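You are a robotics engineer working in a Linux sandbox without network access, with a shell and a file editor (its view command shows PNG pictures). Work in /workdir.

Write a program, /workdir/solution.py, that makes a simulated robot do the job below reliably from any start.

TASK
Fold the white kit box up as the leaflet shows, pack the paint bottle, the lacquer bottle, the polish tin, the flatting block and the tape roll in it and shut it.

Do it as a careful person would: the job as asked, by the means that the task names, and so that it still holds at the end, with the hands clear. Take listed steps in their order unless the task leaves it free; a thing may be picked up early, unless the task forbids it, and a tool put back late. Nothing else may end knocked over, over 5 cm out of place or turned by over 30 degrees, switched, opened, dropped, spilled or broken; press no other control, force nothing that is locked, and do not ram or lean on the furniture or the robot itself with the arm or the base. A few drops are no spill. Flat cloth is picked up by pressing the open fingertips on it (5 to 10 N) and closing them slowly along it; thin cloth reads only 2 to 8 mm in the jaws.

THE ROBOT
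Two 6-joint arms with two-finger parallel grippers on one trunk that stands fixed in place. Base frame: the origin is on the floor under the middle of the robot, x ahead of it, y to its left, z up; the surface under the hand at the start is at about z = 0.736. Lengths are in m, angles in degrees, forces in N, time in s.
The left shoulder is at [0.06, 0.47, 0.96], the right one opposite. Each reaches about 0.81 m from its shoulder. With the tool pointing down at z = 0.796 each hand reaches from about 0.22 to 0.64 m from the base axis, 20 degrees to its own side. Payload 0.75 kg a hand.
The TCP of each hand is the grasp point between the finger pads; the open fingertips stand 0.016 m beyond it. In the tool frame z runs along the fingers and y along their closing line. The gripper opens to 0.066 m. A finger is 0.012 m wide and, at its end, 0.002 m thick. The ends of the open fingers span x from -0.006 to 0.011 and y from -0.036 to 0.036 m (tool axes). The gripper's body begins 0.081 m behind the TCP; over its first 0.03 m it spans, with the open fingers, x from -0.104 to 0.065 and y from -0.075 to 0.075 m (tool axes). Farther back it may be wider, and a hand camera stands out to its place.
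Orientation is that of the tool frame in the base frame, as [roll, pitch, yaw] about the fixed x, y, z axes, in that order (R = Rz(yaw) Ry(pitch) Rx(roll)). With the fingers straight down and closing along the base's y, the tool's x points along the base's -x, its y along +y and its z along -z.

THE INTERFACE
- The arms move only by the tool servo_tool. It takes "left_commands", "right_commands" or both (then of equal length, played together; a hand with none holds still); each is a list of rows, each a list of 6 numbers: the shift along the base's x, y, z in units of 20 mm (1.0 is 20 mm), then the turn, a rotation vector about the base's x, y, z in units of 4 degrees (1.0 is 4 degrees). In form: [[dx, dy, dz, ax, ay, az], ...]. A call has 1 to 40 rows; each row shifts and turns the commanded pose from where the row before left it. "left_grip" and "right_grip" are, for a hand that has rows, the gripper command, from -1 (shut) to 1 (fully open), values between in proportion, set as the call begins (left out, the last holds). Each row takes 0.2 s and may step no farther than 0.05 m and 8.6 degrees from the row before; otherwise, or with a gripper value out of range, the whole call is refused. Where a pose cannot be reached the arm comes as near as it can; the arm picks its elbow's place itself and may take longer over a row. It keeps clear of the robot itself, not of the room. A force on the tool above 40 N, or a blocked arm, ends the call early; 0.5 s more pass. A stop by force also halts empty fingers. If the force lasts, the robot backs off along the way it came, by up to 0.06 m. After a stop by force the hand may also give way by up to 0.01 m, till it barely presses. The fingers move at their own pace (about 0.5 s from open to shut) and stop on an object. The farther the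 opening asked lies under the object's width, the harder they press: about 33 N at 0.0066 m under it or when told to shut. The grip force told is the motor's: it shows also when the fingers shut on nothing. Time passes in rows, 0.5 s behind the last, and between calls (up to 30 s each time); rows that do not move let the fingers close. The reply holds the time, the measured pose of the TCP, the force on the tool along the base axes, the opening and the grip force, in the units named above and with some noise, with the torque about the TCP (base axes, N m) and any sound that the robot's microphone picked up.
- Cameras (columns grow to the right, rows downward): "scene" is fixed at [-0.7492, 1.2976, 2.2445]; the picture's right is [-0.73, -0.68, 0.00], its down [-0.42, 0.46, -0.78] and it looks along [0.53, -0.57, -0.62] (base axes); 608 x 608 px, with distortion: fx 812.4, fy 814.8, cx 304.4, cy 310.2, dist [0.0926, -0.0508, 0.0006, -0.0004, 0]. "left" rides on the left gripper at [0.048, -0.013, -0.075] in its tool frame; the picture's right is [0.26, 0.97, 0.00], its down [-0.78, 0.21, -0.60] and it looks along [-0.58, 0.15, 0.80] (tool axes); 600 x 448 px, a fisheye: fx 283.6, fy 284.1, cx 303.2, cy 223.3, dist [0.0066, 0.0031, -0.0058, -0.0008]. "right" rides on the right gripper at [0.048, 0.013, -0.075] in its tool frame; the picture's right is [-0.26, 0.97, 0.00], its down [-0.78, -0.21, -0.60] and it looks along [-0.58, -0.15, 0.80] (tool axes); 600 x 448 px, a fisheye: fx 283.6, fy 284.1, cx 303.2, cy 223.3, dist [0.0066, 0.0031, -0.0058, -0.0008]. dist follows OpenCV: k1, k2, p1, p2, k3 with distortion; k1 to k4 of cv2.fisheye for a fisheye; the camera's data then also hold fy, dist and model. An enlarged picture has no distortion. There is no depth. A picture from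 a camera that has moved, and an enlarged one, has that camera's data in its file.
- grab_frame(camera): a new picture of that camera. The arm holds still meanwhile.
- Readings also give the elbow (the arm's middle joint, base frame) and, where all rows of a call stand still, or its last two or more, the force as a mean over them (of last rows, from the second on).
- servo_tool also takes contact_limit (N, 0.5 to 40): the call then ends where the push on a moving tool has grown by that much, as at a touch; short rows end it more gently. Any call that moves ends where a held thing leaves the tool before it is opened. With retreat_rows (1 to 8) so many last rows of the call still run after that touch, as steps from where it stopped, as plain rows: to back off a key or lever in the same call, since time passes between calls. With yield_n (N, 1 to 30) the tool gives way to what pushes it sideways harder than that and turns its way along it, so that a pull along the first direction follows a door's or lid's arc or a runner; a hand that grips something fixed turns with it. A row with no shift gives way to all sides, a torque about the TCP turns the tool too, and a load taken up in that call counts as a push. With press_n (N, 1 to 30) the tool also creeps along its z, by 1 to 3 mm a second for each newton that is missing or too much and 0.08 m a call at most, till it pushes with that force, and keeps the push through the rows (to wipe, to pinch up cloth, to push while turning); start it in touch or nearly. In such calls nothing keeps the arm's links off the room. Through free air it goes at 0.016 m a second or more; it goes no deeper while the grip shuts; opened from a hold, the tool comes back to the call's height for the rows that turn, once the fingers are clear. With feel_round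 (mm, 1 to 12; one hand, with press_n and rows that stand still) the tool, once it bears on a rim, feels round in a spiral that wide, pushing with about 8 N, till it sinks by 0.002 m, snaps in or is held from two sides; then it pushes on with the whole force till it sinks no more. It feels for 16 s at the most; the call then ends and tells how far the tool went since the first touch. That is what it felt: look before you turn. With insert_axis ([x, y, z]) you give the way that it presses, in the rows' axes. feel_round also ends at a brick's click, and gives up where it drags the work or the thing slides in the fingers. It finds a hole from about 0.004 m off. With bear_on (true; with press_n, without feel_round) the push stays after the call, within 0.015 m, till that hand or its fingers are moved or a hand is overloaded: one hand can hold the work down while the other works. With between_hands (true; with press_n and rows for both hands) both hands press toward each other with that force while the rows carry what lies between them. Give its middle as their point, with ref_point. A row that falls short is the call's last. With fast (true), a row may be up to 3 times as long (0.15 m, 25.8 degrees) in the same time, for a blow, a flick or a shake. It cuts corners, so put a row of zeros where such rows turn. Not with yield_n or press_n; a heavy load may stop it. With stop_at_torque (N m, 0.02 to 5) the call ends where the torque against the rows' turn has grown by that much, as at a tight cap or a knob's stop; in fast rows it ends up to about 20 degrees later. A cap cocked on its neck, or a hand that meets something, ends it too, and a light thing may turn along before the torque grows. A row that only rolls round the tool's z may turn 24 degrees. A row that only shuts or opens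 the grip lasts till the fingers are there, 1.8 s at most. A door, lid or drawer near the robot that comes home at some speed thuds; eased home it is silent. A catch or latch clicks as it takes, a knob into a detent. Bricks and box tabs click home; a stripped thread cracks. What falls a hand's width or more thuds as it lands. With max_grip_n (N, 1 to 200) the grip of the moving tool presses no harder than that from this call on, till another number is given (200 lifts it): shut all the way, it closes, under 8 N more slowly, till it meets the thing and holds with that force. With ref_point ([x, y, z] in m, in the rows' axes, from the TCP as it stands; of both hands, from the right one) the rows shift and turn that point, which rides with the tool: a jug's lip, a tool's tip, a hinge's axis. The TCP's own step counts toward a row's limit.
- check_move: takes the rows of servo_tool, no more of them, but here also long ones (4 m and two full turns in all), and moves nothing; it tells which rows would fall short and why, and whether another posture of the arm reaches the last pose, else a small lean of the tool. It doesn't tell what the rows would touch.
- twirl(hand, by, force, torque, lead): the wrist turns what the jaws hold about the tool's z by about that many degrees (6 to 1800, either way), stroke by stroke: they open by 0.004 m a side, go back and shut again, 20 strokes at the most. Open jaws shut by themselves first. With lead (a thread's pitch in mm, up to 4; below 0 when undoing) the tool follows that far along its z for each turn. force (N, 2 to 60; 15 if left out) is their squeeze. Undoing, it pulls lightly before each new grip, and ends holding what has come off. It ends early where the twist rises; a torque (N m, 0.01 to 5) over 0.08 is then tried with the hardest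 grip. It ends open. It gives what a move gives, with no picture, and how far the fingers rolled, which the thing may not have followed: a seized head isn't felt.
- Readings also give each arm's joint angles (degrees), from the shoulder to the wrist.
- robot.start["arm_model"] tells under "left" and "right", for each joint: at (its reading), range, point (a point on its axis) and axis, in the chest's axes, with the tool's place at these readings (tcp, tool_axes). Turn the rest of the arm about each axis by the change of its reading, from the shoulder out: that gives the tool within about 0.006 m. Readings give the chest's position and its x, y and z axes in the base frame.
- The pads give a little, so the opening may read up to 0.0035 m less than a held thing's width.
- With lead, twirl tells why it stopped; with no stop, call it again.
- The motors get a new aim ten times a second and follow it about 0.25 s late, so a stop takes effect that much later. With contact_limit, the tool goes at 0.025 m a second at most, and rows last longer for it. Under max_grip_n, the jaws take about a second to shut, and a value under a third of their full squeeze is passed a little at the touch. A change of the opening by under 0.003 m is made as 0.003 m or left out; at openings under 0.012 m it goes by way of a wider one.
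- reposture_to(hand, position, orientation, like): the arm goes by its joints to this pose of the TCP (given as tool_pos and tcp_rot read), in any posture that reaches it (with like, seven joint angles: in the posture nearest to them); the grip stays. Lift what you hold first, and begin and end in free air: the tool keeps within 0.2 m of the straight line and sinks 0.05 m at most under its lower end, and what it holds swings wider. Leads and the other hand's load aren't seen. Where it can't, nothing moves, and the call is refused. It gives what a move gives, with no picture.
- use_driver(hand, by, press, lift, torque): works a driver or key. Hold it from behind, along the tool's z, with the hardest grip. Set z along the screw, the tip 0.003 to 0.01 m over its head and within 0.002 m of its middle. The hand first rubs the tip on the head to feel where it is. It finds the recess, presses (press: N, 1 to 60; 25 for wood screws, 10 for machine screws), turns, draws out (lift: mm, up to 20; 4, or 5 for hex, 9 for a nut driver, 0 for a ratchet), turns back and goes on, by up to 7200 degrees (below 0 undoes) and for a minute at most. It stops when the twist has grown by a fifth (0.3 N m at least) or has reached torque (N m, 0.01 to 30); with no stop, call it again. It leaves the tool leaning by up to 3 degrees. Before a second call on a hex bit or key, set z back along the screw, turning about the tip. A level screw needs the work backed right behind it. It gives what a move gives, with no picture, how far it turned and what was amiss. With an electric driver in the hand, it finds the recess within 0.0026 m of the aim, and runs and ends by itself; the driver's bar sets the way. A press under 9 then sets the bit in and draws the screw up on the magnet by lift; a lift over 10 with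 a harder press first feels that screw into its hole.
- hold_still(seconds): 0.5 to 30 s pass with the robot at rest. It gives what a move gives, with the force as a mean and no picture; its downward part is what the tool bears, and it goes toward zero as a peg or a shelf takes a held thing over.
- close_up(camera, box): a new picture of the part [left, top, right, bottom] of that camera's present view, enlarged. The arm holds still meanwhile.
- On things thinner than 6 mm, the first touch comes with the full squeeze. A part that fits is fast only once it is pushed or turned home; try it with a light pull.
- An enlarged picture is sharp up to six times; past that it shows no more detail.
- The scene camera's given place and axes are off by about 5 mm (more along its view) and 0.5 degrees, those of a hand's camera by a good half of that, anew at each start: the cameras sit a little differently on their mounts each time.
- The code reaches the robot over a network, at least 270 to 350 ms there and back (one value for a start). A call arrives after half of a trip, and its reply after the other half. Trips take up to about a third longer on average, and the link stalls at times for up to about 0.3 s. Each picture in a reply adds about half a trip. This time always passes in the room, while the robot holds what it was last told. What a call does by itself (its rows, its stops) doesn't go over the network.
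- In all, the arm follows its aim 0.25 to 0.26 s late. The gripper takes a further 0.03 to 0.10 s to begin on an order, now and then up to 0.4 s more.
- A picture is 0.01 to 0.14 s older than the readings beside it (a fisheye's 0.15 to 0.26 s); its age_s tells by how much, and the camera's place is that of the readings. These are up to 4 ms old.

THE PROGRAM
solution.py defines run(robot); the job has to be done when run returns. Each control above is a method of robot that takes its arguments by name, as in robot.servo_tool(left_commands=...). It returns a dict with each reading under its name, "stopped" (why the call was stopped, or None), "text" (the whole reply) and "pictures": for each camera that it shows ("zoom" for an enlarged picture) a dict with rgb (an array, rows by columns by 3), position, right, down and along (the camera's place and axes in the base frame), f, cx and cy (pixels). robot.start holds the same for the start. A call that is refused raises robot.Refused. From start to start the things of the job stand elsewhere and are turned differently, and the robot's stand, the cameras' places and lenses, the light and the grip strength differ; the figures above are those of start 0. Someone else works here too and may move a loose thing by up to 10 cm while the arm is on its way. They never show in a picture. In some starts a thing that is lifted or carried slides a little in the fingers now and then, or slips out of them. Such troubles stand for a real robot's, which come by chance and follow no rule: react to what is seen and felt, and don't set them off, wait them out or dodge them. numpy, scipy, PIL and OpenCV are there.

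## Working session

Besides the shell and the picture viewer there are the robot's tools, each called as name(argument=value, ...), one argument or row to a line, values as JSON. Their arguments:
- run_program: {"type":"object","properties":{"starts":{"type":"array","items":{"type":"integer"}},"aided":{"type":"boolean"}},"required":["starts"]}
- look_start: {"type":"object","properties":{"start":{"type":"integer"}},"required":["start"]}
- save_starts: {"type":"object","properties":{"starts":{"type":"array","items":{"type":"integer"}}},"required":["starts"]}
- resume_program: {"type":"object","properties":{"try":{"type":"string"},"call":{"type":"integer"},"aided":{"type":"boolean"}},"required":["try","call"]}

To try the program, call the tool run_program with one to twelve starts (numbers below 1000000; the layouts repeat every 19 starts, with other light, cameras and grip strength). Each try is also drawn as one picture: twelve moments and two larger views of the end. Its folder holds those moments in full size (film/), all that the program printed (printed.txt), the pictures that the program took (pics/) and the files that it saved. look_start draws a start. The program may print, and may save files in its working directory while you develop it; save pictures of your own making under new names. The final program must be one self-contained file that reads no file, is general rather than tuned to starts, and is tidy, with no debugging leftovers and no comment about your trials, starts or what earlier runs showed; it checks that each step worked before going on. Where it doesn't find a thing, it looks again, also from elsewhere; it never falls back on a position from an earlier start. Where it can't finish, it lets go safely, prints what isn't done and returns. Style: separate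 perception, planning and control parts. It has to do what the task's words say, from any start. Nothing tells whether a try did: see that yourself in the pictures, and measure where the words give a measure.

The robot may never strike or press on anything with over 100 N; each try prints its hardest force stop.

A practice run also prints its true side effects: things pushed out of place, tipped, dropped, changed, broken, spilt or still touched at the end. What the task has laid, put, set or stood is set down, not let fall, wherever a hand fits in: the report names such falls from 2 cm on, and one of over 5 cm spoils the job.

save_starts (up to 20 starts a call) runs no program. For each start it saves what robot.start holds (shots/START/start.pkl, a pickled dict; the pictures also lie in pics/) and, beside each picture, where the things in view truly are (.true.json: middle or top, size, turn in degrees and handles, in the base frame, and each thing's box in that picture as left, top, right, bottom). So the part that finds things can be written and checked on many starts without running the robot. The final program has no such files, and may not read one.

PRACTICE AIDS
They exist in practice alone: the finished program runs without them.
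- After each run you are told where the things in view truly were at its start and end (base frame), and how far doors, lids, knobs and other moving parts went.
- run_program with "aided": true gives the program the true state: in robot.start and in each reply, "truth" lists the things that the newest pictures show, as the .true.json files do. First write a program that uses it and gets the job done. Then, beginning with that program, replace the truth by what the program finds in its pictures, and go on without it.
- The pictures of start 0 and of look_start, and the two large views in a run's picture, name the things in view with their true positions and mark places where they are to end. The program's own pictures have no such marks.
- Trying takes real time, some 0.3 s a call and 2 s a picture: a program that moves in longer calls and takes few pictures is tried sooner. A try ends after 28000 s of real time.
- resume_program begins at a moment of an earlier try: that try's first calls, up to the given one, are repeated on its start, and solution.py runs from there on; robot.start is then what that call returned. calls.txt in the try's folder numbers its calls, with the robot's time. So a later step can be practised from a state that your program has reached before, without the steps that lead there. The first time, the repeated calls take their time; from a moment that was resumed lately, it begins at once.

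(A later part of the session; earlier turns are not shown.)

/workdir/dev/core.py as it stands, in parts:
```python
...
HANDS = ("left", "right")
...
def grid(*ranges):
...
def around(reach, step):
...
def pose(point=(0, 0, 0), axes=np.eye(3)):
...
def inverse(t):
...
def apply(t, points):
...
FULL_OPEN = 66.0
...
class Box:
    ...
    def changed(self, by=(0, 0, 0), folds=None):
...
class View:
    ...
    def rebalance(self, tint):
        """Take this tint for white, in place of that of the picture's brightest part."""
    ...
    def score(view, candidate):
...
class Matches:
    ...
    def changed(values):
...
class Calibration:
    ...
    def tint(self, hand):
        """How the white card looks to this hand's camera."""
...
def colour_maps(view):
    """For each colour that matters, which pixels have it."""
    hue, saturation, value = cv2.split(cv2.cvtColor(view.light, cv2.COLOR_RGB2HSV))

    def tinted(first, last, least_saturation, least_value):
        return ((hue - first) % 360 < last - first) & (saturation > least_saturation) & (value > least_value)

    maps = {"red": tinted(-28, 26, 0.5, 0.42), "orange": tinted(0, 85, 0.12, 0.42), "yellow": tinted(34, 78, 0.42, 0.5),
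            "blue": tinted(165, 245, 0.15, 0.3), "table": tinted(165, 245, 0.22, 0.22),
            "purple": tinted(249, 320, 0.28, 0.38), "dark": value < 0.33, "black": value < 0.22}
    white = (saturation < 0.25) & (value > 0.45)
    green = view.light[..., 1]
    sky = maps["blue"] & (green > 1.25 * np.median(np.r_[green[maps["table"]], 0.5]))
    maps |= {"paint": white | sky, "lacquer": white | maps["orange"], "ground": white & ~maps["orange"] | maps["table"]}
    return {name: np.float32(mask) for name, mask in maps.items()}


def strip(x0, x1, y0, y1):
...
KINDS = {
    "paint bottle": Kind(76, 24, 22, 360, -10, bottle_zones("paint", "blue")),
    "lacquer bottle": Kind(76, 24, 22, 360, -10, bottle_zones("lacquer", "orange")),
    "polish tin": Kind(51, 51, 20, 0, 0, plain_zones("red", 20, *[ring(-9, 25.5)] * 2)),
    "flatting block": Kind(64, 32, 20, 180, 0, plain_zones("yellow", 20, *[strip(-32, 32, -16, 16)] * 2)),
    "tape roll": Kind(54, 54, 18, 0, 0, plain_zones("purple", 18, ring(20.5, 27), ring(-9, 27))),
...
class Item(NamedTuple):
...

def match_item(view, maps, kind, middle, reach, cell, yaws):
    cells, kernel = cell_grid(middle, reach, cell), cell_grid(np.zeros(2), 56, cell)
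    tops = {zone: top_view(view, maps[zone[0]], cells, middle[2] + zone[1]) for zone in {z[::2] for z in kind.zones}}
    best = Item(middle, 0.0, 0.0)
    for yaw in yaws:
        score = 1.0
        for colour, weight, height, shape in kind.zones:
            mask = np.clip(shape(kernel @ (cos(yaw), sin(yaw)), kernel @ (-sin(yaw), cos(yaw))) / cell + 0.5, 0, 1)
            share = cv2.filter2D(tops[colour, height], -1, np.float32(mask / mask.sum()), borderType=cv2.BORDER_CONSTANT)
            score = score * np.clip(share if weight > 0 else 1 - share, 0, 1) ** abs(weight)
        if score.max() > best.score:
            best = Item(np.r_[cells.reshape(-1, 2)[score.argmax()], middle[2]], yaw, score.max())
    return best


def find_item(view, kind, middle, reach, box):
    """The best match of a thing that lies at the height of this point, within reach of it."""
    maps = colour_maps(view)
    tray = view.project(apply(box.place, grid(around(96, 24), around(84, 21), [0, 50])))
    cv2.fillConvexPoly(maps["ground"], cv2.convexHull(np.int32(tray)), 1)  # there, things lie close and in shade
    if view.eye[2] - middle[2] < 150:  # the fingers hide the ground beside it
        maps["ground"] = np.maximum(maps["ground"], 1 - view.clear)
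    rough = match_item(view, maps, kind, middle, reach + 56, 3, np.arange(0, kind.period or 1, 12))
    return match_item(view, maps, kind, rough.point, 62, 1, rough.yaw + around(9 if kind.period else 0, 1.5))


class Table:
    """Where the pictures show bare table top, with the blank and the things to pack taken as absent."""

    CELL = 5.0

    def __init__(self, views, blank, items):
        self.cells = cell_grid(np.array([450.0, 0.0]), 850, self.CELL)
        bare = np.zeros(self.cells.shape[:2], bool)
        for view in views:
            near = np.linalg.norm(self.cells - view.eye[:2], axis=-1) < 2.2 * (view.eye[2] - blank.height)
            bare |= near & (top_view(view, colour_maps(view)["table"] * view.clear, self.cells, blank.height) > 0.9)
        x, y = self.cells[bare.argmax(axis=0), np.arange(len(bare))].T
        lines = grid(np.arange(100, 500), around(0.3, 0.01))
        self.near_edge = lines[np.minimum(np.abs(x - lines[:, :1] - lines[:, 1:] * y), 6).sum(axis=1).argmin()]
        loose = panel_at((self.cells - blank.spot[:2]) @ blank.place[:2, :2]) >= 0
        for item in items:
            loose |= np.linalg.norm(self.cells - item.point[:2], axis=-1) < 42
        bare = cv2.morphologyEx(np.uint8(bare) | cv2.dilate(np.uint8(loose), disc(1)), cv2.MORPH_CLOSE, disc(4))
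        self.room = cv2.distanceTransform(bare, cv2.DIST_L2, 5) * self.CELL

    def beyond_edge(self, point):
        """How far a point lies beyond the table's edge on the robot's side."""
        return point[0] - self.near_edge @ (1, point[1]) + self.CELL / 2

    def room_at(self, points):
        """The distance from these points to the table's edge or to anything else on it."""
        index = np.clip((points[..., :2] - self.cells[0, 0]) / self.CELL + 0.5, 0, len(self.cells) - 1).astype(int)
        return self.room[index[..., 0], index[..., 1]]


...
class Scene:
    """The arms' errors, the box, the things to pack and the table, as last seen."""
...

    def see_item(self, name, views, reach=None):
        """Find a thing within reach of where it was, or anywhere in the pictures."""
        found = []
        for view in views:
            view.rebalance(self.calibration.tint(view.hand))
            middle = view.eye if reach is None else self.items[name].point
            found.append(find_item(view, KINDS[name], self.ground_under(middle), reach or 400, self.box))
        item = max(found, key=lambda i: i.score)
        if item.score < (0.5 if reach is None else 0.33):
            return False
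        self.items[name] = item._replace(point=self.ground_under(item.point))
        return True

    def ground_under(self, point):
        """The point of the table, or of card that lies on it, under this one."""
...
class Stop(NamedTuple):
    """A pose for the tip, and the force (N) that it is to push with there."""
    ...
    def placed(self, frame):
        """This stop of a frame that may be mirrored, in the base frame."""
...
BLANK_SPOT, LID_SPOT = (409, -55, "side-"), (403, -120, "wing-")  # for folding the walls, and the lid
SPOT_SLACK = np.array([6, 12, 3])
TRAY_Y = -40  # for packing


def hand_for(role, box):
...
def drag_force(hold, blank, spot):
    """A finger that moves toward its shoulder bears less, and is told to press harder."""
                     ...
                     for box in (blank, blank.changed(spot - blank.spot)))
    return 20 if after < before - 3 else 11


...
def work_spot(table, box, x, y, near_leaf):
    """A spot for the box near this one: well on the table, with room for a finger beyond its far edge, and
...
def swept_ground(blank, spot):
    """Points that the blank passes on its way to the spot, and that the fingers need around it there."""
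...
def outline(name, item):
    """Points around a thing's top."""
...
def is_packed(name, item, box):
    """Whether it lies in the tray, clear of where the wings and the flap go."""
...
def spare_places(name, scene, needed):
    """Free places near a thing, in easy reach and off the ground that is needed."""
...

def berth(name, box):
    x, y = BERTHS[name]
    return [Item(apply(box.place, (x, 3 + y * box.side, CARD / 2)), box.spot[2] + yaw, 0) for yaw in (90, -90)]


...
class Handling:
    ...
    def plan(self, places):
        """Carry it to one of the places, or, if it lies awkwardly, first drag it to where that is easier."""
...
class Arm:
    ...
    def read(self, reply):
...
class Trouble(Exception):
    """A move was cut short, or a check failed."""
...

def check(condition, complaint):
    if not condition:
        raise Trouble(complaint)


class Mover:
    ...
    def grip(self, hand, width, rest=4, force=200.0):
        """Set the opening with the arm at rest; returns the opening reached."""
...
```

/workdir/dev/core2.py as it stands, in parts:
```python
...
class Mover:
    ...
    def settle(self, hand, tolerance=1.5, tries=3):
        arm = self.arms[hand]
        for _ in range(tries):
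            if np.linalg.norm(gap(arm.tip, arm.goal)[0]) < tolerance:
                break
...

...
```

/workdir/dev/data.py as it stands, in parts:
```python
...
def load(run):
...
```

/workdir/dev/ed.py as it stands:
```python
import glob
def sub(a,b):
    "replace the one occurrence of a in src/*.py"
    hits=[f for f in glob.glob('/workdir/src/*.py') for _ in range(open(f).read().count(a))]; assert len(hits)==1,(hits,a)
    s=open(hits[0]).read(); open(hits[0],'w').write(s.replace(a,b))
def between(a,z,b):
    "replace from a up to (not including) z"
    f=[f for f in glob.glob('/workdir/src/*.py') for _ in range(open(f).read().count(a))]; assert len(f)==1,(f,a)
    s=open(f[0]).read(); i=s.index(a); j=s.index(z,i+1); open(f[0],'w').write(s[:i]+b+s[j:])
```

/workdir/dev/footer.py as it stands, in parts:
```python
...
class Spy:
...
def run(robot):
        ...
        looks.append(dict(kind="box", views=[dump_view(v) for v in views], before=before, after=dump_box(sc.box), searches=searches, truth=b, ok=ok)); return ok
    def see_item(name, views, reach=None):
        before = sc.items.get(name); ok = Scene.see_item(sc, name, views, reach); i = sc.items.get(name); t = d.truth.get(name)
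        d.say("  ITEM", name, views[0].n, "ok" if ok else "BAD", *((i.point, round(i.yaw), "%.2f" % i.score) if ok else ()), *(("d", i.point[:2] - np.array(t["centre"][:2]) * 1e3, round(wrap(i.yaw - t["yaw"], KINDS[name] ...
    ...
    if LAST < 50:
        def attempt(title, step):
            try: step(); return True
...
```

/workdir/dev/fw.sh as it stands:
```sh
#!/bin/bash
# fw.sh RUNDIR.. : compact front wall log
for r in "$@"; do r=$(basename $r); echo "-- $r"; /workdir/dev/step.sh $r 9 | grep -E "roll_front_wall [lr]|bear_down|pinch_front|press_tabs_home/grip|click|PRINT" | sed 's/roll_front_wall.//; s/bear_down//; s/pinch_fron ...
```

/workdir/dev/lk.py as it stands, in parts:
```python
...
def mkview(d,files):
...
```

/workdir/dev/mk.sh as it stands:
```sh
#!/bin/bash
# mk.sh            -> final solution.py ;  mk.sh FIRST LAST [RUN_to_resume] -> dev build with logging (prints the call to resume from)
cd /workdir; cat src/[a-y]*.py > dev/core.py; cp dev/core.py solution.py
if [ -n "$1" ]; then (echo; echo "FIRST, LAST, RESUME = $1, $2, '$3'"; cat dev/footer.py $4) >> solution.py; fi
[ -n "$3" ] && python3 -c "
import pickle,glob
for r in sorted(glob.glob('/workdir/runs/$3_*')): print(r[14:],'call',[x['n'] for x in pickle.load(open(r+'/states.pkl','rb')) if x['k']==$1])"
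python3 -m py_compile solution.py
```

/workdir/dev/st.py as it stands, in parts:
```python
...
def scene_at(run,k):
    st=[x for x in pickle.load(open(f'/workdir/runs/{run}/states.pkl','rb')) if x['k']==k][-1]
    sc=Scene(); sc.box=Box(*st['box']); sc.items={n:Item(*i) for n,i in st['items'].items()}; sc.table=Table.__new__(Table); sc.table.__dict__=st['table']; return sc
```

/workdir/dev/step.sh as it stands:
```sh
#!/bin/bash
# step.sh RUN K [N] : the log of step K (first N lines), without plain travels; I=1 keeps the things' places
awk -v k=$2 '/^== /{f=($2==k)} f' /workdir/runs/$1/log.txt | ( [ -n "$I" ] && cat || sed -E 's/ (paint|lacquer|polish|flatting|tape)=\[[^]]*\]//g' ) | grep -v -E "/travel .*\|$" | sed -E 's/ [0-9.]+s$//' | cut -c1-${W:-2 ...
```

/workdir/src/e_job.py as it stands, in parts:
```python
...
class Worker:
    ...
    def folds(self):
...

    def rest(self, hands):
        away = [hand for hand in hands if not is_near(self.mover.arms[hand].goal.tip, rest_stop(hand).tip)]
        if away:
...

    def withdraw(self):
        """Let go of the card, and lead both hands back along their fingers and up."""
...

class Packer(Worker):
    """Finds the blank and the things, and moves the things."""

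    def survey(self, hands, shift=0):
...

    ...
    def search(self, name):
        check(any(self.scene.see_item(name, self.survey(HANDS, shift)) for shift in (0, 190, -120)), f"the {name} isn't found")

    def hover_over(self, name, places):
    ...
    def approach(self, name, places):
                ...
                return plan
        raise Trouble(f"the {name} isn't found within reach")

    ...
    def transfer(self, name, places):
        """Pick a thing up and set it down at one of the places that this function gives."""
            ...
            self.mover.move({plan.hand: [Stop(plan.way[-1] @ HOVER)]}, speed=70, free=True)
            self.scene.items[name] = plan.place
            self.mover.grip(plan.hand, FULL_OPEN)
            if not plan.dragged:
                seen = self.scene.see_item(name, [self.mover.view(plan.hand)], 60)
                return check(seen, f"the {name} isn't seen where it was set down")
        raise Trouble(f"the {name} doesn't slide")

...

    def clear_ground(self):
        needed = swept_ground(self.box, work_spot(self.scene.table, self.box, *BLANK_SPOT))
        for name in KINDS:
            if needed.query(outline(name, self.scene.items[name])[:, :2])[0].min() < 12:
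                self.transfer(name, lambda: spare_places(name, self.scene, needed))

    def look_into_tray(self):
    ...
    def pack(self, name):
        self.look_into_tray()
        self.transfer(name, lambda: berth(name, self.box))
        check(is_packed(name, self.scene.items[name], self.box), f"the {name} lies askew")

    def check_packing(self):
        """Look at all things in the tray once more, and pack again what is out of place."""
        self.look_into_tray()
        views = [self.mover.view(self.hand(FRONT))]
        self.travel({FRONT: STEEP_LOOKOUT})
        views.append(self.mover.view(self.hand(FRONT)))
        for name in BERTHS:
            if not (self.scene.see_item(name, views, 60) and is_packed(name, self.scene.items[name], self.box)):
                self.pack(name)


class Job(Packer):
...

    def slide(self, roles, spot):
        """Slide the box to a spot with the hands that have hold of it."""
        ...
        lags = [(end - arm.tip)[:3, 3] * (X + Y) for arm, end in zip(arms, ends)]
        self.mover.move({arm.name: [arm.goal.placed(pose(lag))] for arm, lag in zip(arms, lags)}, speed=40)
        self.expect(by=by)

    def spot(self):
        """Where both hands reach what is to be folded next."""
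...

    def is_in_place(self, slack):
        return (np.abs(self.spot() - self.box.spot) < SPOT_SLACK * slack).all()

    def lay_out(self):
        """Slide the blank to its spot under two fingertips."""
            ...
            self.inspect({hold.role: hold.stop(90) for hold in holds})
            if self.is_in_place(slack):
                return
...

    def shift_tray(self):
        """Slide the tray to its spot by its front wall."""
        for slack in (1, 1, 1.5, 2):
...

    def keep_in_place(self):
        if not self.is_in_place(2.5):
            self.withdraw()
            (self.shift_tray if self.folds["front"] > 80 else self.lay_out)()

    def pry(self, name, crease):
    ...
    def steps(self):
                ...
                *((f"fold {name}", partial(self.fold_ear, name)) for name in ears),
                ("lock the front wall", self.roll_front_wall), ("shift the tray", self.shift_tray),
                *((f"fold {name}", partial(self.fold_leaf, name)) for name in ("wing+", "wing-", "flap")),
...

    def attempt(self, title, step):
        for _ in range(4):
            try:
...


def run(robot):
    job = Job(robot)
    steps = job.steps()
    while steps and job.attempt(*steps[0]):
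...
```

```bash
cd /workdir && PYTHONPATH=dev python3 - <<'E'
from ed import sub, between
# perception
between("""    maps = {"red": tinted""","""    white = (saturation""","""    maps = {"red": tinted(-28, 26, 0.5, 0.42), "orange": tinted(0, 85, 0.12, 0.42) & ~tinted(0, 10, 0.5, 0),
            "yellow": tinted(34, 78, 0.42, 0.5), "blue": tinted(165, 245, 0.15, 0.3), "table": tinted(165, 245, 0.22, 0.22),
            "purple": tinted(249, 320, 0.28, 0.38), "dark": value < 0.33, "black": value < 0.22}
""")
sub("""def match_item(view, maps, kind, middle, reach, cell, yaws):
""","""def score_of(item):
    return item.score


def match_item(view, maps, kind, middle, reach, cell, yaws):
    \"\"\"The best match at each yaw.\"\"\"
""")
sub("""    best = Item(middle, 0.0, 0.0)
""","")
between("""        if score.max() > best.score:""","""

def find_item""","""        yield Item(np.r_[cells.reshape(-1, 2)[score.argmax()], middle[2]], yaw, score.max())
""")
between("""    rough = match_item(view""","""

class Table""","""    match, guesses = partial(match_item, view, maps, kind), []
    for item in sorted(match(middle, reach + 56, 3, np.arange(0, kind.period or 1, 10)), key=score_of, reverse=True):
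        if all(np.linalg.norm(item.point - other.point) > 15 for other in guesses):
            guesses.append(item)
    turns = around(9 if kind.period else 0, 1.5)
    return max((item for guess in guesses[:3] for item in match(guess.point, 62, 1, guess.yaw + turns)), key=score_of)
""")
sub("item = max(found, key=lambda i: i.score)","item = max(found, key=score_of)")
# planning
sub("""def berth(name, box):
""","""def aside_spot(name, scene):
    \"\"\"A free spot for the tray, with its lid off the ground near where a thing was last seen.\"\"\"
    box = scene.box
    hidden = apply(box.place, grid(around(80, 20), range(160, 321, 20), [0]))
    hidden = hidden[np.linalg.norm(hidden - scene.items[name].point, axis=1) < 200]
    others = [outline(other, item) for other, item in scene.items.items() if other != name and not is_packed(other, item, box)]

    def cost(by):
        places = [box.changed(by * share).place for share in (0.5, 1)]
        covered = (strip(-140, 140, -90, 360)(*apply(inverse(places[1]), hidden)[:, :2].T) > 0).sum()
        met = any(strip(-105, 105, -115, 160)(*apply(inverse(place), points)[:, :2].T).max() > 0
                  for place in places for points in others)
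        cramped = scene.table.room_at(apply(places[1], grid([-30, 90], [-90, 0, 90, 180, 270], [0]))).min() < 15
        return covered + 100 * (met or cramped) + np.linalg.norm(by) / 100

    return box.spot + min(grid([-80, 0, 80], [0, -75 * box.side, -150 * box.side], [0]), key=cost)


def berth(name, box):
""")
# control
sub("""def check(condition, complaint):
    if not condition:
        raise Trouble(complaint)
""","""class Missing(Trouble):
    \"\"\"A thing isn't found, or can't be reached where it is.\"\"\"


def check(condition, complaint):
    if not condition:
        raise Trouble(complaint)
""")
# job
s=open('src/e_job.py').read()
i=s.index("    def slide(self, roles, spot):"); j=s.index("    def spot(self):"); slide=s[i:j]; s=s[:i]+s[j:]
i=s.index("    def is_in_place(self"); j=s.index("    def lay_out(self):"); s=s[:i]+s[j:]
i=s.index("    def shift_tray(self):"); j=s.index("    def keep_in_place(self):"); shift=s[i:j]; s=s[:i]+s[j:]
slide=slide.replace("[arm.goal.placed(pose(lag))] for arm, lag in zip(arms, lags)}, speed=40)","[Stop(pose(lag) @ arm.goal.tip, arm.goal.push.clip(-DRAG_FORCE))]\n                         for arm, lag in zip(arms, lags)}, speed=40)")
shift=shift.replace("def shift_tray(self):","def shift_tray(self, spot):").replace("to its spot by","to a spot by").replace("self.is_in_place(slack)","self.is_at(spot, slack)").replace("self.spot()","spot")
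s=s.replace("    def rest(self, hands):",slide+"""    def is_at(self, spot, slack):
        return (np.abs(spot - self.box.spot) < SPOT_SLACK * slack).all()

"""+shift+"    def rest(self, hands):")
open('src/e_job.py','w').write(s)
sub("if self.is_in_place(slack):","if self.is_at(self.spot(), slack):")
sub("""        if not self.is_in_place(2.5):
            self.withdraw()
            (self.shift_tray if self.folds["front"] > 80 else self.lay_out)()
""","""        if self.is_at(self.spot(), 2.5):
            return
        self.withdraw()
        if self.folds["front"] > 80:
            self.shift_tray(self.spot())
        else:
            self.lay_out()
""")
sub("""("shift the tray", self.shift_tray),""","""("shift the tray", lambda: self.shift_tray(self.spot())),""")
sub("return 20 if after < before - 3 else 11","return DRAG_FORCE + 9 * (after < before - 3)")
sub("TRAY_Y = -40  # for packing\n","TRAY_Y = -40  # for packing\nDRAG_FORCE = 11.0  # N\n")
sub("""        check(any(self.scene.see_item(name, self.survey(HANDS, shift)) for shift in (0, 190, -120)), f"the {name} isn't found")
""","""        if not any(self.scene.see_item(name, self.survey(HANDS, shift)) for shift in (0, 190, -120)):
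            raise Missing(f"the {name} isn't found")
""")
sub("""raise Trouble(f"the {name} isn't found within reach")""","""raise Missing(f"the {name} isn't found within reach")""")
sub("""            self.scene.items[name] = plan.place
            self.mover.grip(plan.hand, FULL_OPEN)
            if not plan.dragged:
                seen = self.scene.see_item(name, [self.mover.view(plan.hand)], 60)
                return check(seen, f"the {name} isn't seen where it was set down")
""","""            self.mover.grip(plan.hand, FULL_OPEN)
            seen = self.scene.see_item(name, [self.mover.view(plan.hand)], 60, plan.place.point)
            if not plan.dragged:
                return check(seen, f"the {name} isn't seen where it was set down")
""")
between("""    def see_item(self, name, views, reach=None):""","""        item = max(found""","""    def see_item(self, name, views, reach=None, expected=None):
        \"\"\"Find a thing within reach of where it is expected or was last seen, or else anywhere in the pictures.\"\"\"
        found = []
        for view in views:
            view.rebalance(self.calibration.tint(view.hand))
            middle = view.eye if reach is None else self.items[name].point if expected is None else expected
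            found.append(find_item(view, KINDS[name], self.ground_under(middle), reach or 400, self.box))
""")
sub("""    def clear_ground(self):
        needed = swept_ground(self.box, work_spot(self.scene.table, self.box, *BLANK_SPOT))
        for name in KINDS:
            if needed.query(outline(name, self.scene.items[name])[:, :2])[0].min() < 12:
                self.transfer(name, lambda: spare_places(name, self.scene, needed))
""","""    def put_aside(self, name, needed):
        self.transfer(name, lambda: spare_places(name, self.scene, needed))

    def clear_ground(self):
        needed = swept_ground(self.box, work_spot(self.scene.table, self.box, *BLANK_SPOT))
        for name in KINDS:
            if needed.query(outline(name, self.scene.items[name])[:, :2])[0].min() < 12:
                self.put_aside(name, needed)
""")
sub("""        self.transfer(name, lambda: berth(name, self.box))
        check(is_packed(name, self.scene.items[name], self.box), f"the {name} lies askew")
""","""        try:
            self.transfer(name, lambda: berth(name, self.box))
        except Missing:
            self.uncover(name)
            raise
        check(is_packed(name, self.scene.items[name], self.box), f"the {name} lies askew")

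    def uncover(self, name):
        \"\"\"Slide the tray off a thing that may lie under its lid, put the thing aside and slide the tray back.\"\"\"
        home = self.box
        self.attempt("slide the tray aside", partial(self.shift_tray, aside_spot(name, self.scene)))
        self.attempt(f"put the {name} aside", partial(self.put_aside, name, swept_ground(home, home.spot)), tries=2)
        self.attempt("slide the tray back", partial(self.shift_tray, home.spot))
""")
s=open('src/e_job.py').read()
i=s.index("\n    def attempt(self"); j=s.index("\n\ndef run(robot)"); att=s[i:j]; s=s[:i]+s[j:]
att=att.replace("def attempt(self, title, step):","def attempt(self, title, step, tries=4):").replace("range(4)","range(tries)")
s=s.replace("\n\nclass Packer(Worker):",att+"\n\nclass Packer(Worker):")
open('src/e_job.py','w').write(s)
s=open('dev/footer.py').read()
s=s.replace("def see_item(name, views, reach=None):\n        before = sc.items.get(name); ok = Scene.see_item(sc, name, views, reach)","def see_item(name, views, reach=None, expected=None):\n        before = sc.items.get(name); before = before if expected is None else before._replace(point=expected); ok = Scene.see_item(sc, name, views, reach, expected)").replace("def attempt(title, step):","def attempt(title, step, tries=1):")
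open('dev/footer.py','w').write(s)
E
dev/mk.sh 17 99 097 | grep 65; sed -n '/^class Worker/,/^class Packer/p' src/e_job.py | sed -n '55,120p'
```

```text
097_start65 call [400]
        if self.pinned != hold:
            self.travel({hold.role: hold.stop(8)}, 0)
            self.go(hold.role, [hold.stop(3), hold.stop(3, force)], speed=40)
            self.pinned = hold

    def slide(self, roles, spot):
        """Slide the box to a spot with the hands that have hold of it."""
        start, by = self.box, spot - self.box.spot
        moves = [start.changed(by * share).place @ inverse(start.place) for share in (0.25, 0.5, 0.75, 1)]
        arms = [self.mover.arms[self.hand(role)] for role in roles]
        ends = [moves[-1] @ arm.tip for arm in arms]
        self.mover.move({arm.name: [arm.goal.placed(move) for move in moves] for arm in arms}, speed=40)
        lags = [(end - arm.tip)[:3, 3] * (X + Y) for arm, end in zip(arms, ends)]
        self.mover.move({arm.name: [Stop(pose(lag) @ arm.goal.tip, arm.goal.push.clip(-DRAG_FORCE))]
                         for arm, lag in zip(arms, lags)}, speed=40)
        self.expect(by=by)

    def is_at(self, spot, slack):
        return (np.abs(spot - self.box.spot) < SPOT_SLACK * slack).all()

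    def shift_tray(self, spot):
        """Slide the tray to a spot by its front wall."""
        for slack in (1, 1, 1.5, 2):
            self.inspect({FRONT: lookout(FRONT)})
            if self.is_at(spot, slack):
                return
            self.travel({FRONT: wall_grip()}, 40)
            check(self.mover.grip(self.hand(FRONT), 0) > 4, "the front wall isn't in the fingers")
            self.slide([FRONT], spot)
            self.mover.grip(self.hand(FRONT), 40)
        raise Trouble("the tray doesn't slide")

    def rest(self, hands):
        away = [hand for hand in hands if not is_near(self.mover.arms[hand].goal.tip, rest_stop(hand).tip)]
        if away:
            self.mover.travel({hand: rest_stop(hand) for hand in away}, clear_height(self.box))

    def withdraw(self):
        """Let go of the card, and lead both hands back along their fingers and up."""
        hands, hold, self.pinned = HANDS, self.pinned, None
        if hold:
            hands = self.hand(1 - hold.role), self.hand(hold.role)
            self.go(hold.role, [hold.stop(3, 15)], speed=40)
        for hand in hands:
            arm = self.mover.arms[hand]
            if self.box and arm.tip[2, 3] < clear_height(self.box):
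                if arm.pinching:
                    self.mover.grip(hand, max(arm.width + 8, 40))
                self.mover.move({hand: [Stop(arm.tip), Stop(pose(Z * 10) @ arm.tip @ pose(-Z * 50))]}, speed=60, free=True)
        if self.box:
            self.rest(HANDS)

    def attempt(self, title, step, tries=4):
        for _ in range(tries):
            try:
                step()
                return True
            except Trouble as trouble:
                print(f"{title}: {trouble}")
                with suppress(Trouble):
                    self.withdraw()
        return False


class Packer(Worker):
```

```bash
cd /workdir && PYTHONPATH=dev python3 - <<'E'
from ed import sub, between
sub("""            self.mover.grip(plan.hand, FULL_OPEN)
            seen = self.scene.see_item(name, [self.mover.view(plan.hand)], 60, plan.place.point)
            if not plan.dragged:
""","""            self.scene.items[name] = plan.place
            self.mover.grip(plan.hand, FULL_OPEN)
            if not plan.dragged:
                seen = self.scene.see_item(name, [self.mover.view(plan.hand)], 60)
""")
between("""    def see_item(self, name, views, reach=None, expected""","""        found = []""","""    def see_item(self, name, views, reach=None):
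        \"\"\"Find a thing within reach of where it was, or anywhere in the pictures.\"\"\"
""")
sub(" if expected is None else expected","")
sub("""    hidden = hidden[np.linalg.norm(hidden - scene.items[name].point, axis=1) < 200]
""","""    odds = np.exp(-np.linalg.norm(hidden - scene.items[name].point, axis=1) / 50)
""")
sub("""        covered = (strip(-140, 140, -90, 360)(*apply(inverse(places[1]), hidden)[:, :2].T) > 0).sum()
""","""        covered = strip(-140, 140, -90, 360)(*apply(inverse(places[1]), hidden)[:, :2].T) > 0
""")
sub("return covered + 100 * (met or cramped) + np.linalg.norm(by) / 100","return np.average(covered, weights=odds) + 2 * (by.any() and (met or cramped)) + np.linalg.norm(by) / 500")
sub("""        home = self.box
""","""        home = self.box
        self.rest(HANDS)
""")
s=open('dev/footer.py').read()
s=s.replace("def see_item(name, views, reach=None, expected=None):\n        before = sc.items.get(name); before = before if expected is None else before._replace(point=expected); ok = Scene.see_item(sc, name, views, reach, expected)","def see_item(name, views, reach=None):\n        before = sc.items.get(name); ok = Scene.see_item(sc, name, views, reach)")
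open('dev/footer.py','w').write(s)
s=open('dev/evi.py').read()
s=s.replace("sc=Scene(); sc.box","sc=Scene(); sc.calibration.tint=T.get; sc.box").replace("out=[]\n","out=[]\n    T={h:np.median([mkview(d,files).tint for d in [d for l in L if l['kind']=='box' for d in l['views'] if d['hand']==h][:6]],axis=0) for h in HANDS}\n").replace("Pool(6)","Pool(2)")
open('dev/evi.py','w').write(s)
E
dev/mk.sh 17 99 097 | grep 65; cat dev/st.py; cat > /tmp/a.py <<'E'
import sys,glob
sys.path.insert(0,'/workdir/dev')
from st import *
for r in sorted(glob.glob('/workdir/runs/097*')):
    sc=scene_at(r[14:],17); print(r[14:],sc.box.spot.round(),[(n[:3],(aside_spot(n,sc)-sc.box.spot)[:2].round().tolist()) for n in ('paint bottle','flatting block','tape roll') if sc.items[n].point[1]*sc.box.side>0])
E
python3 /tmp/a.py
```

```text
097_start65 call [400]
import sys,pickle; sys.path.insert(0,'/workdir/dev')
from core import *
def scene_at(run,k):
    st=[x for x in pickle.load(open(f'/workdir/runs/{run}/states.pkl','rb')) if x['k']==k][-1]
    sc=Scene(); sc.box=Box(*st['box']); sc.items={n:Item(*i) for n,i in st['items'].items()}; sc.table=Table.__new__(Table); sc.table.__dict__=st['table']; return sc
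097_start62 [407. -39.   0.] [('fla', [0.0, -150.0]), ('tap', [0.0, -150.0])]
097_start63 [407. -38.   0.] [('fla', [80.0, -150.0]), ('tap', [80.0, -150.0])]
097_start64 [406.  40.   0.] [('pai', [80.0, 75.0])]
097_start65 [407.  39.  -0.] [('pai', [0.0, 150.0])]
097_start66 [401. -43.  -1.] [('fla', [0.0, -150.0]), ('tap', [0.0, -150.0])]
097_start67 [417. -40.   1.] [('fla', [0.0, -150.0]), ('tap', [-80.0, -150.0])]
097_start68 [411. -40.   0.] [('fla', [0.0, -150.0]), ('tap', [-80.0, -150.0])]
097_start69 [414. -39.   0.] [('fla', [0.0, -150.0]), ('tap', [0.0, -150.0])]
097_start70 [418. -39.   1.] [('fla', [0.0, -150.0]), ('tap', [0.0, -150.0])]
097_start71 [407. -39.   0.] [('fla', [0.0, -150.0]), ('tap', [0.0, -150.0])]
097_start72 [434. -38.   0.] [('fla', [0.0, -150.0]), ('tap', [0.0, -150.0])]
097_start78 [404. -39.   0.] [('fla', [0.0, -150.0]), ('tap', [0.0, -150.0])]
```

resume_program(
  try="097_start65",
  call=400,
  aided=true,
)

```text
start 65: the program ran to its end; ended at 1340 s after 192 calls; force stops 0; side effects: none; picture: runs/098_start65/film.png
truly, at the start (base frame, m): white kit box middle [0.443, 0.04, 0.748], turned 179.0 degrees; paint bottle middle [0.252, -0.272, 0.758], turned 13.0 degrees; white kit box inside top [0.443, 0.039, 0.75], turned 179.0 degrees; lacquer bottle middle [0.508, -0.37, 0.758], turned 93.0 degrees; polish tin middle [0.321, -0.366, 0.757], turned 127.0 degrees; flatting block middle [0.358, 0.351, 0.757], turned -30.0 degrees; tape roll middle [0.528, 0.355, 0.756], turned -81.0 degrees; white kit box right front ear middle [0.323, 0.155, 0.748], turned to -0.0 degrees (shut 90.0, open 0.0); white kit box right side middle [0.321, 0.043, 0.748], turned to 0.0 degrees (shut 90.0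, open 0.0); white kit box right lid wing middle [0.327, -0.18, 0.748], turned to 0.0 degrees (shut 90.0, open 0.0); white kit box front wall middle [0.445, 0.153, 0.748], turned to -0.0 degrees (shut 90.0, open 0.0); white kit box wall top middle [0.446, 0.181, 0.748], turned to -0.0 degrees (shut 90.0, open 0.0); white kit box right back ear middle [0.319, -0.069, 0.748], turned to 0.0 degrees (shut 90.0, open 0.0); white kit box inner wall middle [0.446, 0.21, 0.748], turned to -0.0 degrees (shut 90.0, open 0.0); white kit box lid middle [0.438, -0.179, 0.748], turned to 0.0 degrees (shut 90.0, open 0.0); white kit box back wall middle [0.441, -0.072, 0.748], turned to -0.0 degrees (shut 90.0, open 0.0)
truly, at the end (base frame, m): white kit box middle [0.403, 0.047, 0.748], turned 180.0 degrees; white kit box wall top middle [0.403, 0.131, 0.8], turned to 77.0 degrees (shut 90.0, open 0.0); white kit box front wall middle [0.403, 0.134, 0.774], turned to 89.6 degrees (shut 90.0, open 0.0); white kit box inner wall middle [0.403, 0.127, 0.776], turned to 102.0 degrees (shut 90.0, open 0.0); white kit box lid flap middle [0.403, 0.122, 0.779], turned to 87.4 degrees (shut 90.0, open 0.0); white kit box lid middle [0.403, 0.04, 0.799], turned to 92.3 degrees (shut 90.0, open 0.0); white kit box right lid wing middle [0.313, 0.044, 0.78], turned to 96.8 degrees (shut 90.0, open 0.0); white kit box right side middle [0.306, 0.048, 0.774], turned to 89.2 degrees (shut 90.0, open 0.0); white kit box back wall middle [0.402, -0.04, 0.774], turned to 87.5 degrees (shut 90.0, open 0.0); white kit box left side middle [0.5, 0.047, 0.774], turned to 89.2 degrees (shut 90.0, open 0.0)
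truly, parts that move: white kit box right front ear turns from 90 (shut) to 0 (open) degrees: -0 at the start, -24.9 to 150 on the way, 89.6 at the end; white kit box right side turns from 90 (shut) to 0 (open) degrees: 0 at the start, 0 to 145.1 on the way, 89.2 at the end; white kit box right lid wing turns from 90 (shut) to 0 (open) degrees: 0 at the start, 0 to 163.2 on the way, 96.8 at the end; white kit box front wall turns from 90 (shut) to 0 (open) degrees: -0 at the start, -0 to 92 on the way, 89.6 at the end; white kit box wall top turns from 90 (shut) to 0 (open) degrees: -0 at the start, -0 to 83.2 on the way, 77 at the end; white kit box right back ear turns from 90 (shut) to 0 (open) degrees: 0 at the start, -11.1 to 148.9 on the way, 89.6 at the end; white kit box inner wall turns from 90 (shut) to 0 (open) degrees: -0 at the start, -0 to 116.4 on the way, 102 at the end; white kit box lid turns from 90 (shut) to 0 (open) degrees: 0 at the start, -2.5 to 92.3 on the way, 92.3 at the end
pack the paint bottle: the paint bottle isn't found
```

```bash
cd /workdir && I=1 dev/step.sh 098_start65 17 | grep -E "LOOK|ITEM|PRINT|slide|carry/grip" | cut -c1-150; (timeout 560 python3 dev/evi.py 097 092_start59 092_start51 2>&1 | grep -v start65 | tail -20)
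```

```text
LOOK [4] ok fit [92] [407.3 38.5 -0.2] d[1.3 -0.5 -0.2]
ITEM paint bottle 7 ok [253.9 -271.3 747.7] 14 0.83 d [1.9 0.7] 2
ITEM paint bottle 16 BAD
ITEM paint bottle 19 BAD
ITEM paint bottle 28 BAD
ITEM paint bottle 37 BAD
LOOK [47] ok fit [91] [407.3 38.7 -0.2] d[1.3 -0.3 -0.2]
450 shift_tray/slide l[-1 -231 29] e[0 0 1] F[10 -8 -7] w8 | inner=101 box=[406 187 0 1] lacquer=[392 152 761 90 1] polish=[453 148 760 37 1]
451 shift_tray/slide l[-2 -232 30] e[0 0 2] F[10 -7 -6] w8 |
LOOK [55] ok fit [76] [407.6 187.3 -0.2] d[2.6 -0.7 -0.2]
ITEM paint bottle 58 BAD
ITEM paint bottle 61 ok [332.8 -228. 747.7] 12 0.88 d [1.8 1. ] 0
ITEM paint bottle 71 ok [333.8 -228. 747.7] 12 0.86 d [2.8 1. ] 0
ITEM paint bottle 73 ok [332.8 -228. 747.7] 12 0.76 d [1.8 1. ] 0
475 carry/grip r[-84 418 3] e[-2 0 -2] F[1 1 5] w23 |
478 carry/grip r[-107 561 3] e[-2 1 -2] F[-2 0 0] w32 |
ITEM paint bottle 81 ok [308. -371. 747.7] 12 0.85 d [1. 1.] 0
LOOK [83] ok fit [71] [407.3 187. -0.2] d[2.3 -1. -0.2]
486 shift_tray/slide l[0 65 26] e[0 -2 -2] F[-10 11 2] w8 | box=[407 39 0 0] lacquer=[392 5 761 89 0] polish=[453 1 760 36 0]
487 shift_tray/slide l[-1 66 26] e[0 -2 -2] F[-10 11 2] w8 | box=[406 37 0 0] polish=[453 -1 760 36 0]
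LOOK [91] ok fit [71] [407.9 37.6 -0.1] d[1.9 -0.4 -0.1]
PRINT pack the paint bottle: the paint bottle isn't found
LOOK [96] ok fit [74] [407.9 37.4 -0.1] d[1.9 -0.6 -0.1]
ITEM paint bottle 99 ok [308. -371. 747.7] 12 0.84 d [1. 1.] 0
ITEM paint bottle 101 ok [310. -370. 747.7] 12 0.75 d [3. 2.] 0
503 carry/grip r[-111 411 3] e[-2 1 -2] F[4 1 4] w23 |
506 carry/grip r[-58 43 7] e[0 0 -1] F[0 0 0] w32 |
ITEM paint bottle 109 ok [347.9 7.5 750.7] 88 0.64 d [2.9 1.5] -2
092_start59 427 lacquer bottle False True 0.0 0.69 nan 6.51
092_start59 432 lacquer bottle False True 0.0 0.66 nan 6.51
092_start59 437 lacquer bottle False True 0.0 0.67 nan 6.51
092_start59 442 lacquer bottle False True 0.0 0.67 nan 6.51
092_start59 451 lacquer bottle False True 0.0 0.71 nan 6.51
092_start59 456 lacquer bottle False True 0.0 0.68 nan 6.51
092_start59 461 lacquer bottle False True 0.0 0.73 nan 6.51
092_start59 466 lacquer bottle False True 0.0 0.67 nan 6.51
092_start59 471 lacquer bottle False True 0.0 0.7 nan 6.51
092_start59 480 lacquer bottle False True 0.0 0.71 nan 6.51
092_start59 485 lacquer bottle False True 0.0 0.68 nan 6.51
092_start59 490 lacquer bottle False True 0.0 0.66 nan 6.51
092_start59 495 lacquer bottle False True 0.0 0.68 nan 6.51
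092_start59 500 lacquer bottle False True 0.0 0.69 nan 6.51
092_start59 509 lacquer bottle False True 0.0 0.68 nan 6.51
092_start59 514 lacquer bottle False True 0.0 0.69 nan 6.51
092_start59 519 lacquer bottle False True 0.0 0.71 nan 6.51
092_start59 524 lacquer bottle False True 0.0 0.7 nan 6.51
092_start59 529 lacquer bottle False True 0.0 0.73 nan 6.51
198 shift pct [0.         1.         2.23606798] score pct [0.38710368 0.58307412 0.70936714 0.836824  ]
```

```bash
cd /workdir && cp -r src old/src_098 && grep -E "LOOK|==" runs/098_start65/log.txt | cut -c1-140 && python3 - <<'E'
import pickle
L=pickle.load(open('/workdir/runs/098_start65/looks.pkl','rb'))
for l in L:
    if l['kind']=='box' and l['views'][0]['n'] in (47,55,91,96):
        f=l['after'][3]; t=l['truth']['folds']
        print(l['views'][0]['n'],'tilt',l['truth']['tilt'],{k:(round(f[k]),round(t[k])) for k in f if k in t and abs(f[k]-t[k])>1.5})
E
python3 dev/lk.py 098_start65 47,96
```

```text
== 17 pack the paint bottle call 400 t=887
LOOK [4] ok fit [92] [407.3 38.5 -0.2] d[1.3 -0.5 -0.2] 0.1s
LOOK [47] ok fit [91] [407.3 38.7 -0.2] d[1.3 -0.3 -0.2] 0.1s
LOOK [55] ok fit [76] [407.6 187.3 -0.2] d[2.6 -0.7 -0.2] 0.1s
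LOOK [83] ok fit [71] [407.3 187. -0.2] d[2.3 -1. -0.2] 0.1s
LOOK [91] ok fit [71] [407.9 37.6 -0.1] d[1.9 -0.4 -0.1] 0.1s
LOOK [96] ok fit [74] [407.9 37.4 -0.1] d[1.9 -0.6 -0.1] 0.1s
== 18 pack the flatting block call 509 t=1160
LOOK [113] ok fit [72] [406.8 37.1 -0.1] d[1.8 -0.9 -0.1] 0.1s
== 19 pack the tape roll call 526 t=1198
LOOK [129] ok fit [74] [406.6 37.2 -0.2] d[1.6 -0.8 -0.2] 0.1s
== 20 check the packing call 542 t=1232
LOOK [145] ok fit [71] [406.5 37. 0. ] d[1.5 -1. 0. ] 0.1s
LOOK [150] ok fit [73] [406.7 37.2 -0.1] d[1.7 -0.8 -0.1] 0.1s
== 21 shut the lid call 562 t=1268
LOOK [165, 166] ok fit [75] [405.3 37.8 -0.3] d[2.3 -0.2 -0.3] back=22(23) 0.3s
LOOK [181] ok fit [96] [404.7 46.9 -0.4] d[1.7 -0.1 -0.4] back=89(87) lid=87(88) 0.6s
LOOK [184, 185] ok fit [92] [404.6 47.4 -0.5] d[1.6 0.4 -0.5] back=88(87) lid=88(88) 1.1s
LOOK [190, 191] ok fit [91] [404.5 47.3 -0.5] d[1.5 0.3 -0.5] back=88(88) lid=92(92) 1.0s
== END t=1340
47 tilt 0 {'back': (19, 21), 'lid': (0, -2), 'flap': (57, 51), 'side+': (87, 89), 'back ear+': (89, 85)}
55 tilt 0 {'rim': (81, 78), 'inner': (99, 101), 'back': (19, 22), 'lid': (0, -2), 'flap': (57, 51), 'side+': (87, 89), 'back ear+': (89, 85)}
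91 tilt 0 {'rim': (81, 77), 'inner': (99, 102), 'back': (19, 23), 'lid': (0, -2), 'flap': (57, 51), 'side+': (86, 89), 'back ear+': (89, 85)}
96 tilt 0 {'rim': (81, 77), 'inner': (99, 102), 'back': (19, 23), 'lid': (0, -2), 'flap': (57, 51), 'side+': (87, 89), 'back ear+': (89, 85)}
```

View /tmp/m.png

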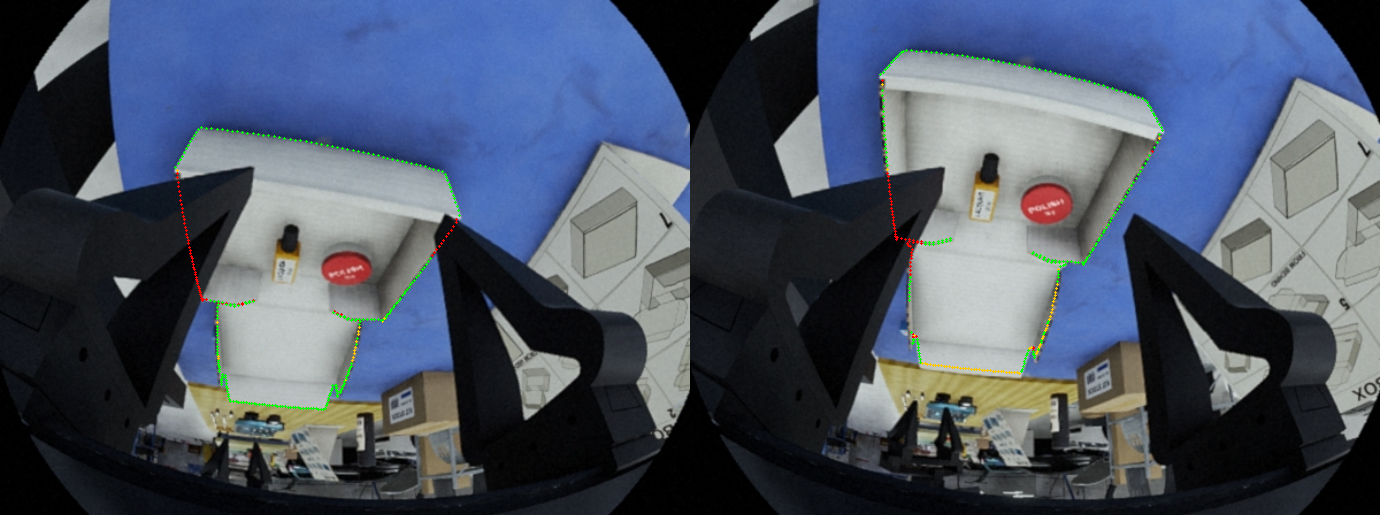

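```bash
cd /workdir && PYTHONPATH=dev python3 - <<'E'
from ed import sub
sub("""{name for name in ("side+", "side-") if self.box.folds[name] > 45})""","""{name for name in ("side+", "side-", "back") if self.box.folds[name] > 10})""")
E
dev/mk.sh 0 99; cat dev/evl.py | head -30; timeout 500 python3 dev/evl.py 098 097 2>&1 | tail -14 | cut -c1-200
```

```text
"""evl.py RUNS.. : replay all box looks of these runs with the present core; prints the outliers and totals"""
import sys; sys.path.insert(0,'/workdir/dev')
from lk import *
import core
from multiprocessing import Pool
np.set_printoptions(precision=1,suppress=True)
def do(run):
    L,files=load_looks(run); out=[]
    for l in L:
        if l['kind']!='box' or not l['truth']: continue
        sc=Scene(); sc.box=Box(*l['before']); fits=[]
        def fit(*a): r=fit_box(*a); fits.append(r[1]); return r
        core.fit_box=fit
        ok=sc.see_box([mkview(d,files) for d in l['views']],l['searches']); t=l['truth']
        names=sorted({n for c in l['searches'] for n in c[0]}-t['stale']-{'rim','inner'})
        out.append((run,[d['n'] for d in l['views']],max(fits[1::2]),sc.box.spot-t['spot'],{n:(round(sc.box.folds[n]),round(t['folds'][n])) for n in names if n in t['folds']}))
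    m=np.median([o[3] for o in out],axis=0)
    return [(r,n,f,d-m,a) for r,n,f,d,a in out]
if __name__=='__main__':
    runs=[r.split('/')[-1] for a in sys.argv[1:] for r in sorted(glob.glob(f'/workdir/runs/{a}*'))]
    R=sum(Pool(2).map(do,runs,1),[])
    for r,n,f,d,a in R:
        if f<.7 or (np.abs(d)>(2.5,2.5,1.5)).any() or any(abs(x-y)>5 for x,y in a.values()): print(r,n,'%.2f'%f,d,a)
    print(len(R),'fit',np.percentile([r[2]*100 for r in R],[0,5,25,50]),'rms*10',np.sqrt(np.mean([r[3]**2 for r in R],axis=0))*10)
097_start64 [503, 504] 0.67 [-0.1  0.5  0. ] {'back': (21, 20)}
097_start71 [336] 1.02 [-1.4  2.7 -0.2] {'flap': (60, 54)}
636 fit [67.  82.7 89.3 93.3] rms*10 [5.2 7.  3. ]
```

```bash
cd /workdir && timeout 560 python3 dev/evi.py 097 2>&1 | grep -v start65 | tail -8; python3 dev/fw2.py 097 | sed 's/ s[0-9,?]*//g; s/,[0-9?]*//g' | cut -c1-170; dev/fw.sh runs/097_start72 runs/097_start67 | cut -c1-1700
```

```text
097_start64 481 paint bottle False False 0.0 0.0 nan nan
097_start78 404 lacquer bottle True True 0.45 0.93 62.3 6.12
143 shift pct [0.         1.         2.23606798] score pct [0.38710368 0.55259717 0.74317139 0.85026962]
097_start62 z74 60/32/7 e88 | z73 84/30/7 e88 | z59 91/47/11 e99 | z48 91/56/24 e99 | z37 91/54/60 e95 | z28 91/59/79 e93
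097_start63 z74 60/32/9 e90 | z75 83/30/8 e90 | z62 92/42/13 e99 | z52 92/44/31 e98 | z43 91/47/54 e96 | z34 91/43/87 e93
097_start64 z76 60/32/8 e90 | z74 84/30/6 e90 | z60 92/44/11 e105 | z51 92/54/20 e104 | z47 92/51/40 e105 | z46 92/39/62 e102
097_start65 z77 61/29/7 e90 | z73 86/27/6 e90 | z59 92/44/11 e102 | z48 92/59/19 e103 | z44 91/59/35 e103 | z42 91/43/68 e99
097_start66 z76 61/30/8 e89 | z73 85/28/6 e89 | z59 92/45/12 e103 | z48 92/52/29 e101 | z44 91/47/50 e100 | z28 88/49/88 e89
097_start67 z73 56/36/10 e90 | z74 81/34/9 e90 | z61 91/44/13 e97 | z50 91/61/16 e98 | z40 91/66/41 e97 | z26 88/97/39 e90
097_start68 z74 58/35/10 e89 | z75 83/32/8 e89 | z63 92/42/12 e97 | z54 92/52/19 e99 | z46 91/51/42 e98 | z36 90/43/84 e92
097_start69 z75 60/33/7 e89 | z74 85/30/6 e89 | z59 92/46/11 e101 | z47 90/68/15 e97 | z34 89/95/18 e92 | z29 88/97/36 e90
097_start70 z73 58/34/9 e91 | z75 82/31/8 e91 | z63 92/41/12 e97 | z53 91/54/18 e99 | z44 91/55/39 e98 | z34 90/50/78 e93
097_start71 z75 60/31/7 e89 | z73 84/29/6 e89 | z59 92/46/11 e102 | z47 91/50/35 e98 | z38 91/48/65 e95 | z31 90/46/88 e92
097_start72 z76 60/30/8 e88 | z74 85/28/6 e88 | z62 94/40/11 e111 | z50 93/58/14 e111 | z48 92/59/24 e112 | z49 92/56/35 e111
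097_start78 z74 60/32/7 e88 | z75 85/29/6 e89 | z60 92/43/11 e105 | z50 92/54/21 e102 | z46 92/52/41 e103 | z44 91/39/67 e100
-- 097_start72
[-133 79] e[-5 0] Fz-7 w0 f40 r36 i10;[-138 76] e[-3 1] Fz-3 w66 f60 r30 i8;[-101 74] e[-3 -1] Fz2 w66 f85 r28;[-79 62] e[-2 3] Fz6 w66 f94 r40 i11;[-71 50] e[1 4] Fz11 w47 r58 i14;[-69 48] e[4 13] Fz18 w38 i24;[-69 49] e[5 16] Fz20 w34 r56 i35;[-71 51] e[6 18] Fz19 w29 f92 r52 i42;[-73 53] e[9 17] Fz18 w22 r55;P[-76 54] e[6 18] Fz23 w0 f90 r69 i23;PRINT lock the front wall: the inner wall isn't in the fingers;[-116 55] e[-1 0] Fz5 w66 f69 r44 i22;[-89 46] e[-1 2] Fz6 w66 f90 r50 i25;[-75 42] e[-3 0] Fz6 w47 r60 i32;[-72 36] e[1 1] Fz7 w37 r73 i40;[-73 25] e[1 -2] Fz3 w32 f88 r95;[-77 25] e[0 4] Fz4 w22 i60;[-76 24] e[6 7] Fz6 w20 r97;P[-77 24] e[5 7] Fz6 w18 r95 i65;P[-77 23] e[5 6] Fz5 w26 i59;P[-77 23] e[5 6] Fz6 w18 r93 i68;P[-77 22] e[5 5] Fz4 w26 i63;P[-77 22] e[5 5] Fz9 w18 i70;P[-77 21] e[5 4] Fz5 w29 r90 i64;P[-77 21] e[5 4] Fz9 w18 i75;P[-78 21] e[4 4] Fz5 w29 r87 i69;P[-78 21] e[4 4] Fz5 w17 r84 i82;P[-78 20] e[4 3] Fz4 w33 r82 i73;P[-78 20] e[4 3] Fz4 w16 i86;P[-78 20] e[4 3] Fz3 w32 r79 i77;P[-81 19] e[1 2] Fz5 w8 f90 r71 i109;
-- 097_start67
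[-132 78] e[-3 -1] Fz-8 w0 f38 r39 i11;[-137 73] e[-1 -1] Fz0 w66 f56 r36;[-101 74] e[-3 -1] Fz4 w66 f81 r34 i9;[-78 61] e[-1 2] Fz6 w66 f91 r44 i13;[-70 50] e[2 4] Fz9 w48 r61 i16;[-71 40] e[2 5] Fz11 w37 r66 i41;[-74 26] e[0 -1] Fz6 w32 f88 r97 i39;[-76 16] e[1 -5] Fz-1 w23 i61;[-77 17] e[5 0] Fz0 w21 r95 i65;P[-77 17] e[5 0] Fz2 w20 r93 i68;P[-76 17] e[6 0] Fz0 w27 r91 i66;P[-76 17] e[6 0] Fz1 w20 i72;P[-75 17] e[7 0] Fz1 w27 r89 i67;P[-76 17] e[6 0] Fz1 w19 i75;P[-76 17] e[6 0] Fz0 w29 r87 i70;P[-77 17] e[5 0] Fz4 w17 r82 i84;P[-76 17] e[6 0] Fz1 w29 i77;P[-78 17] e[4 0] Fz2 w14 r75 i96;P[-77 17] e[5 0] Fz1 w32 i82;P[-79 17] e[3 0] Fz2 w8 r71 i109 ;# 221 ['heard: click, click'];T[-79 17] e[3 0] Fz0 w13 f90 r88 i91;T[-79 17] e[3 0] Fz0 w8 r90;
```

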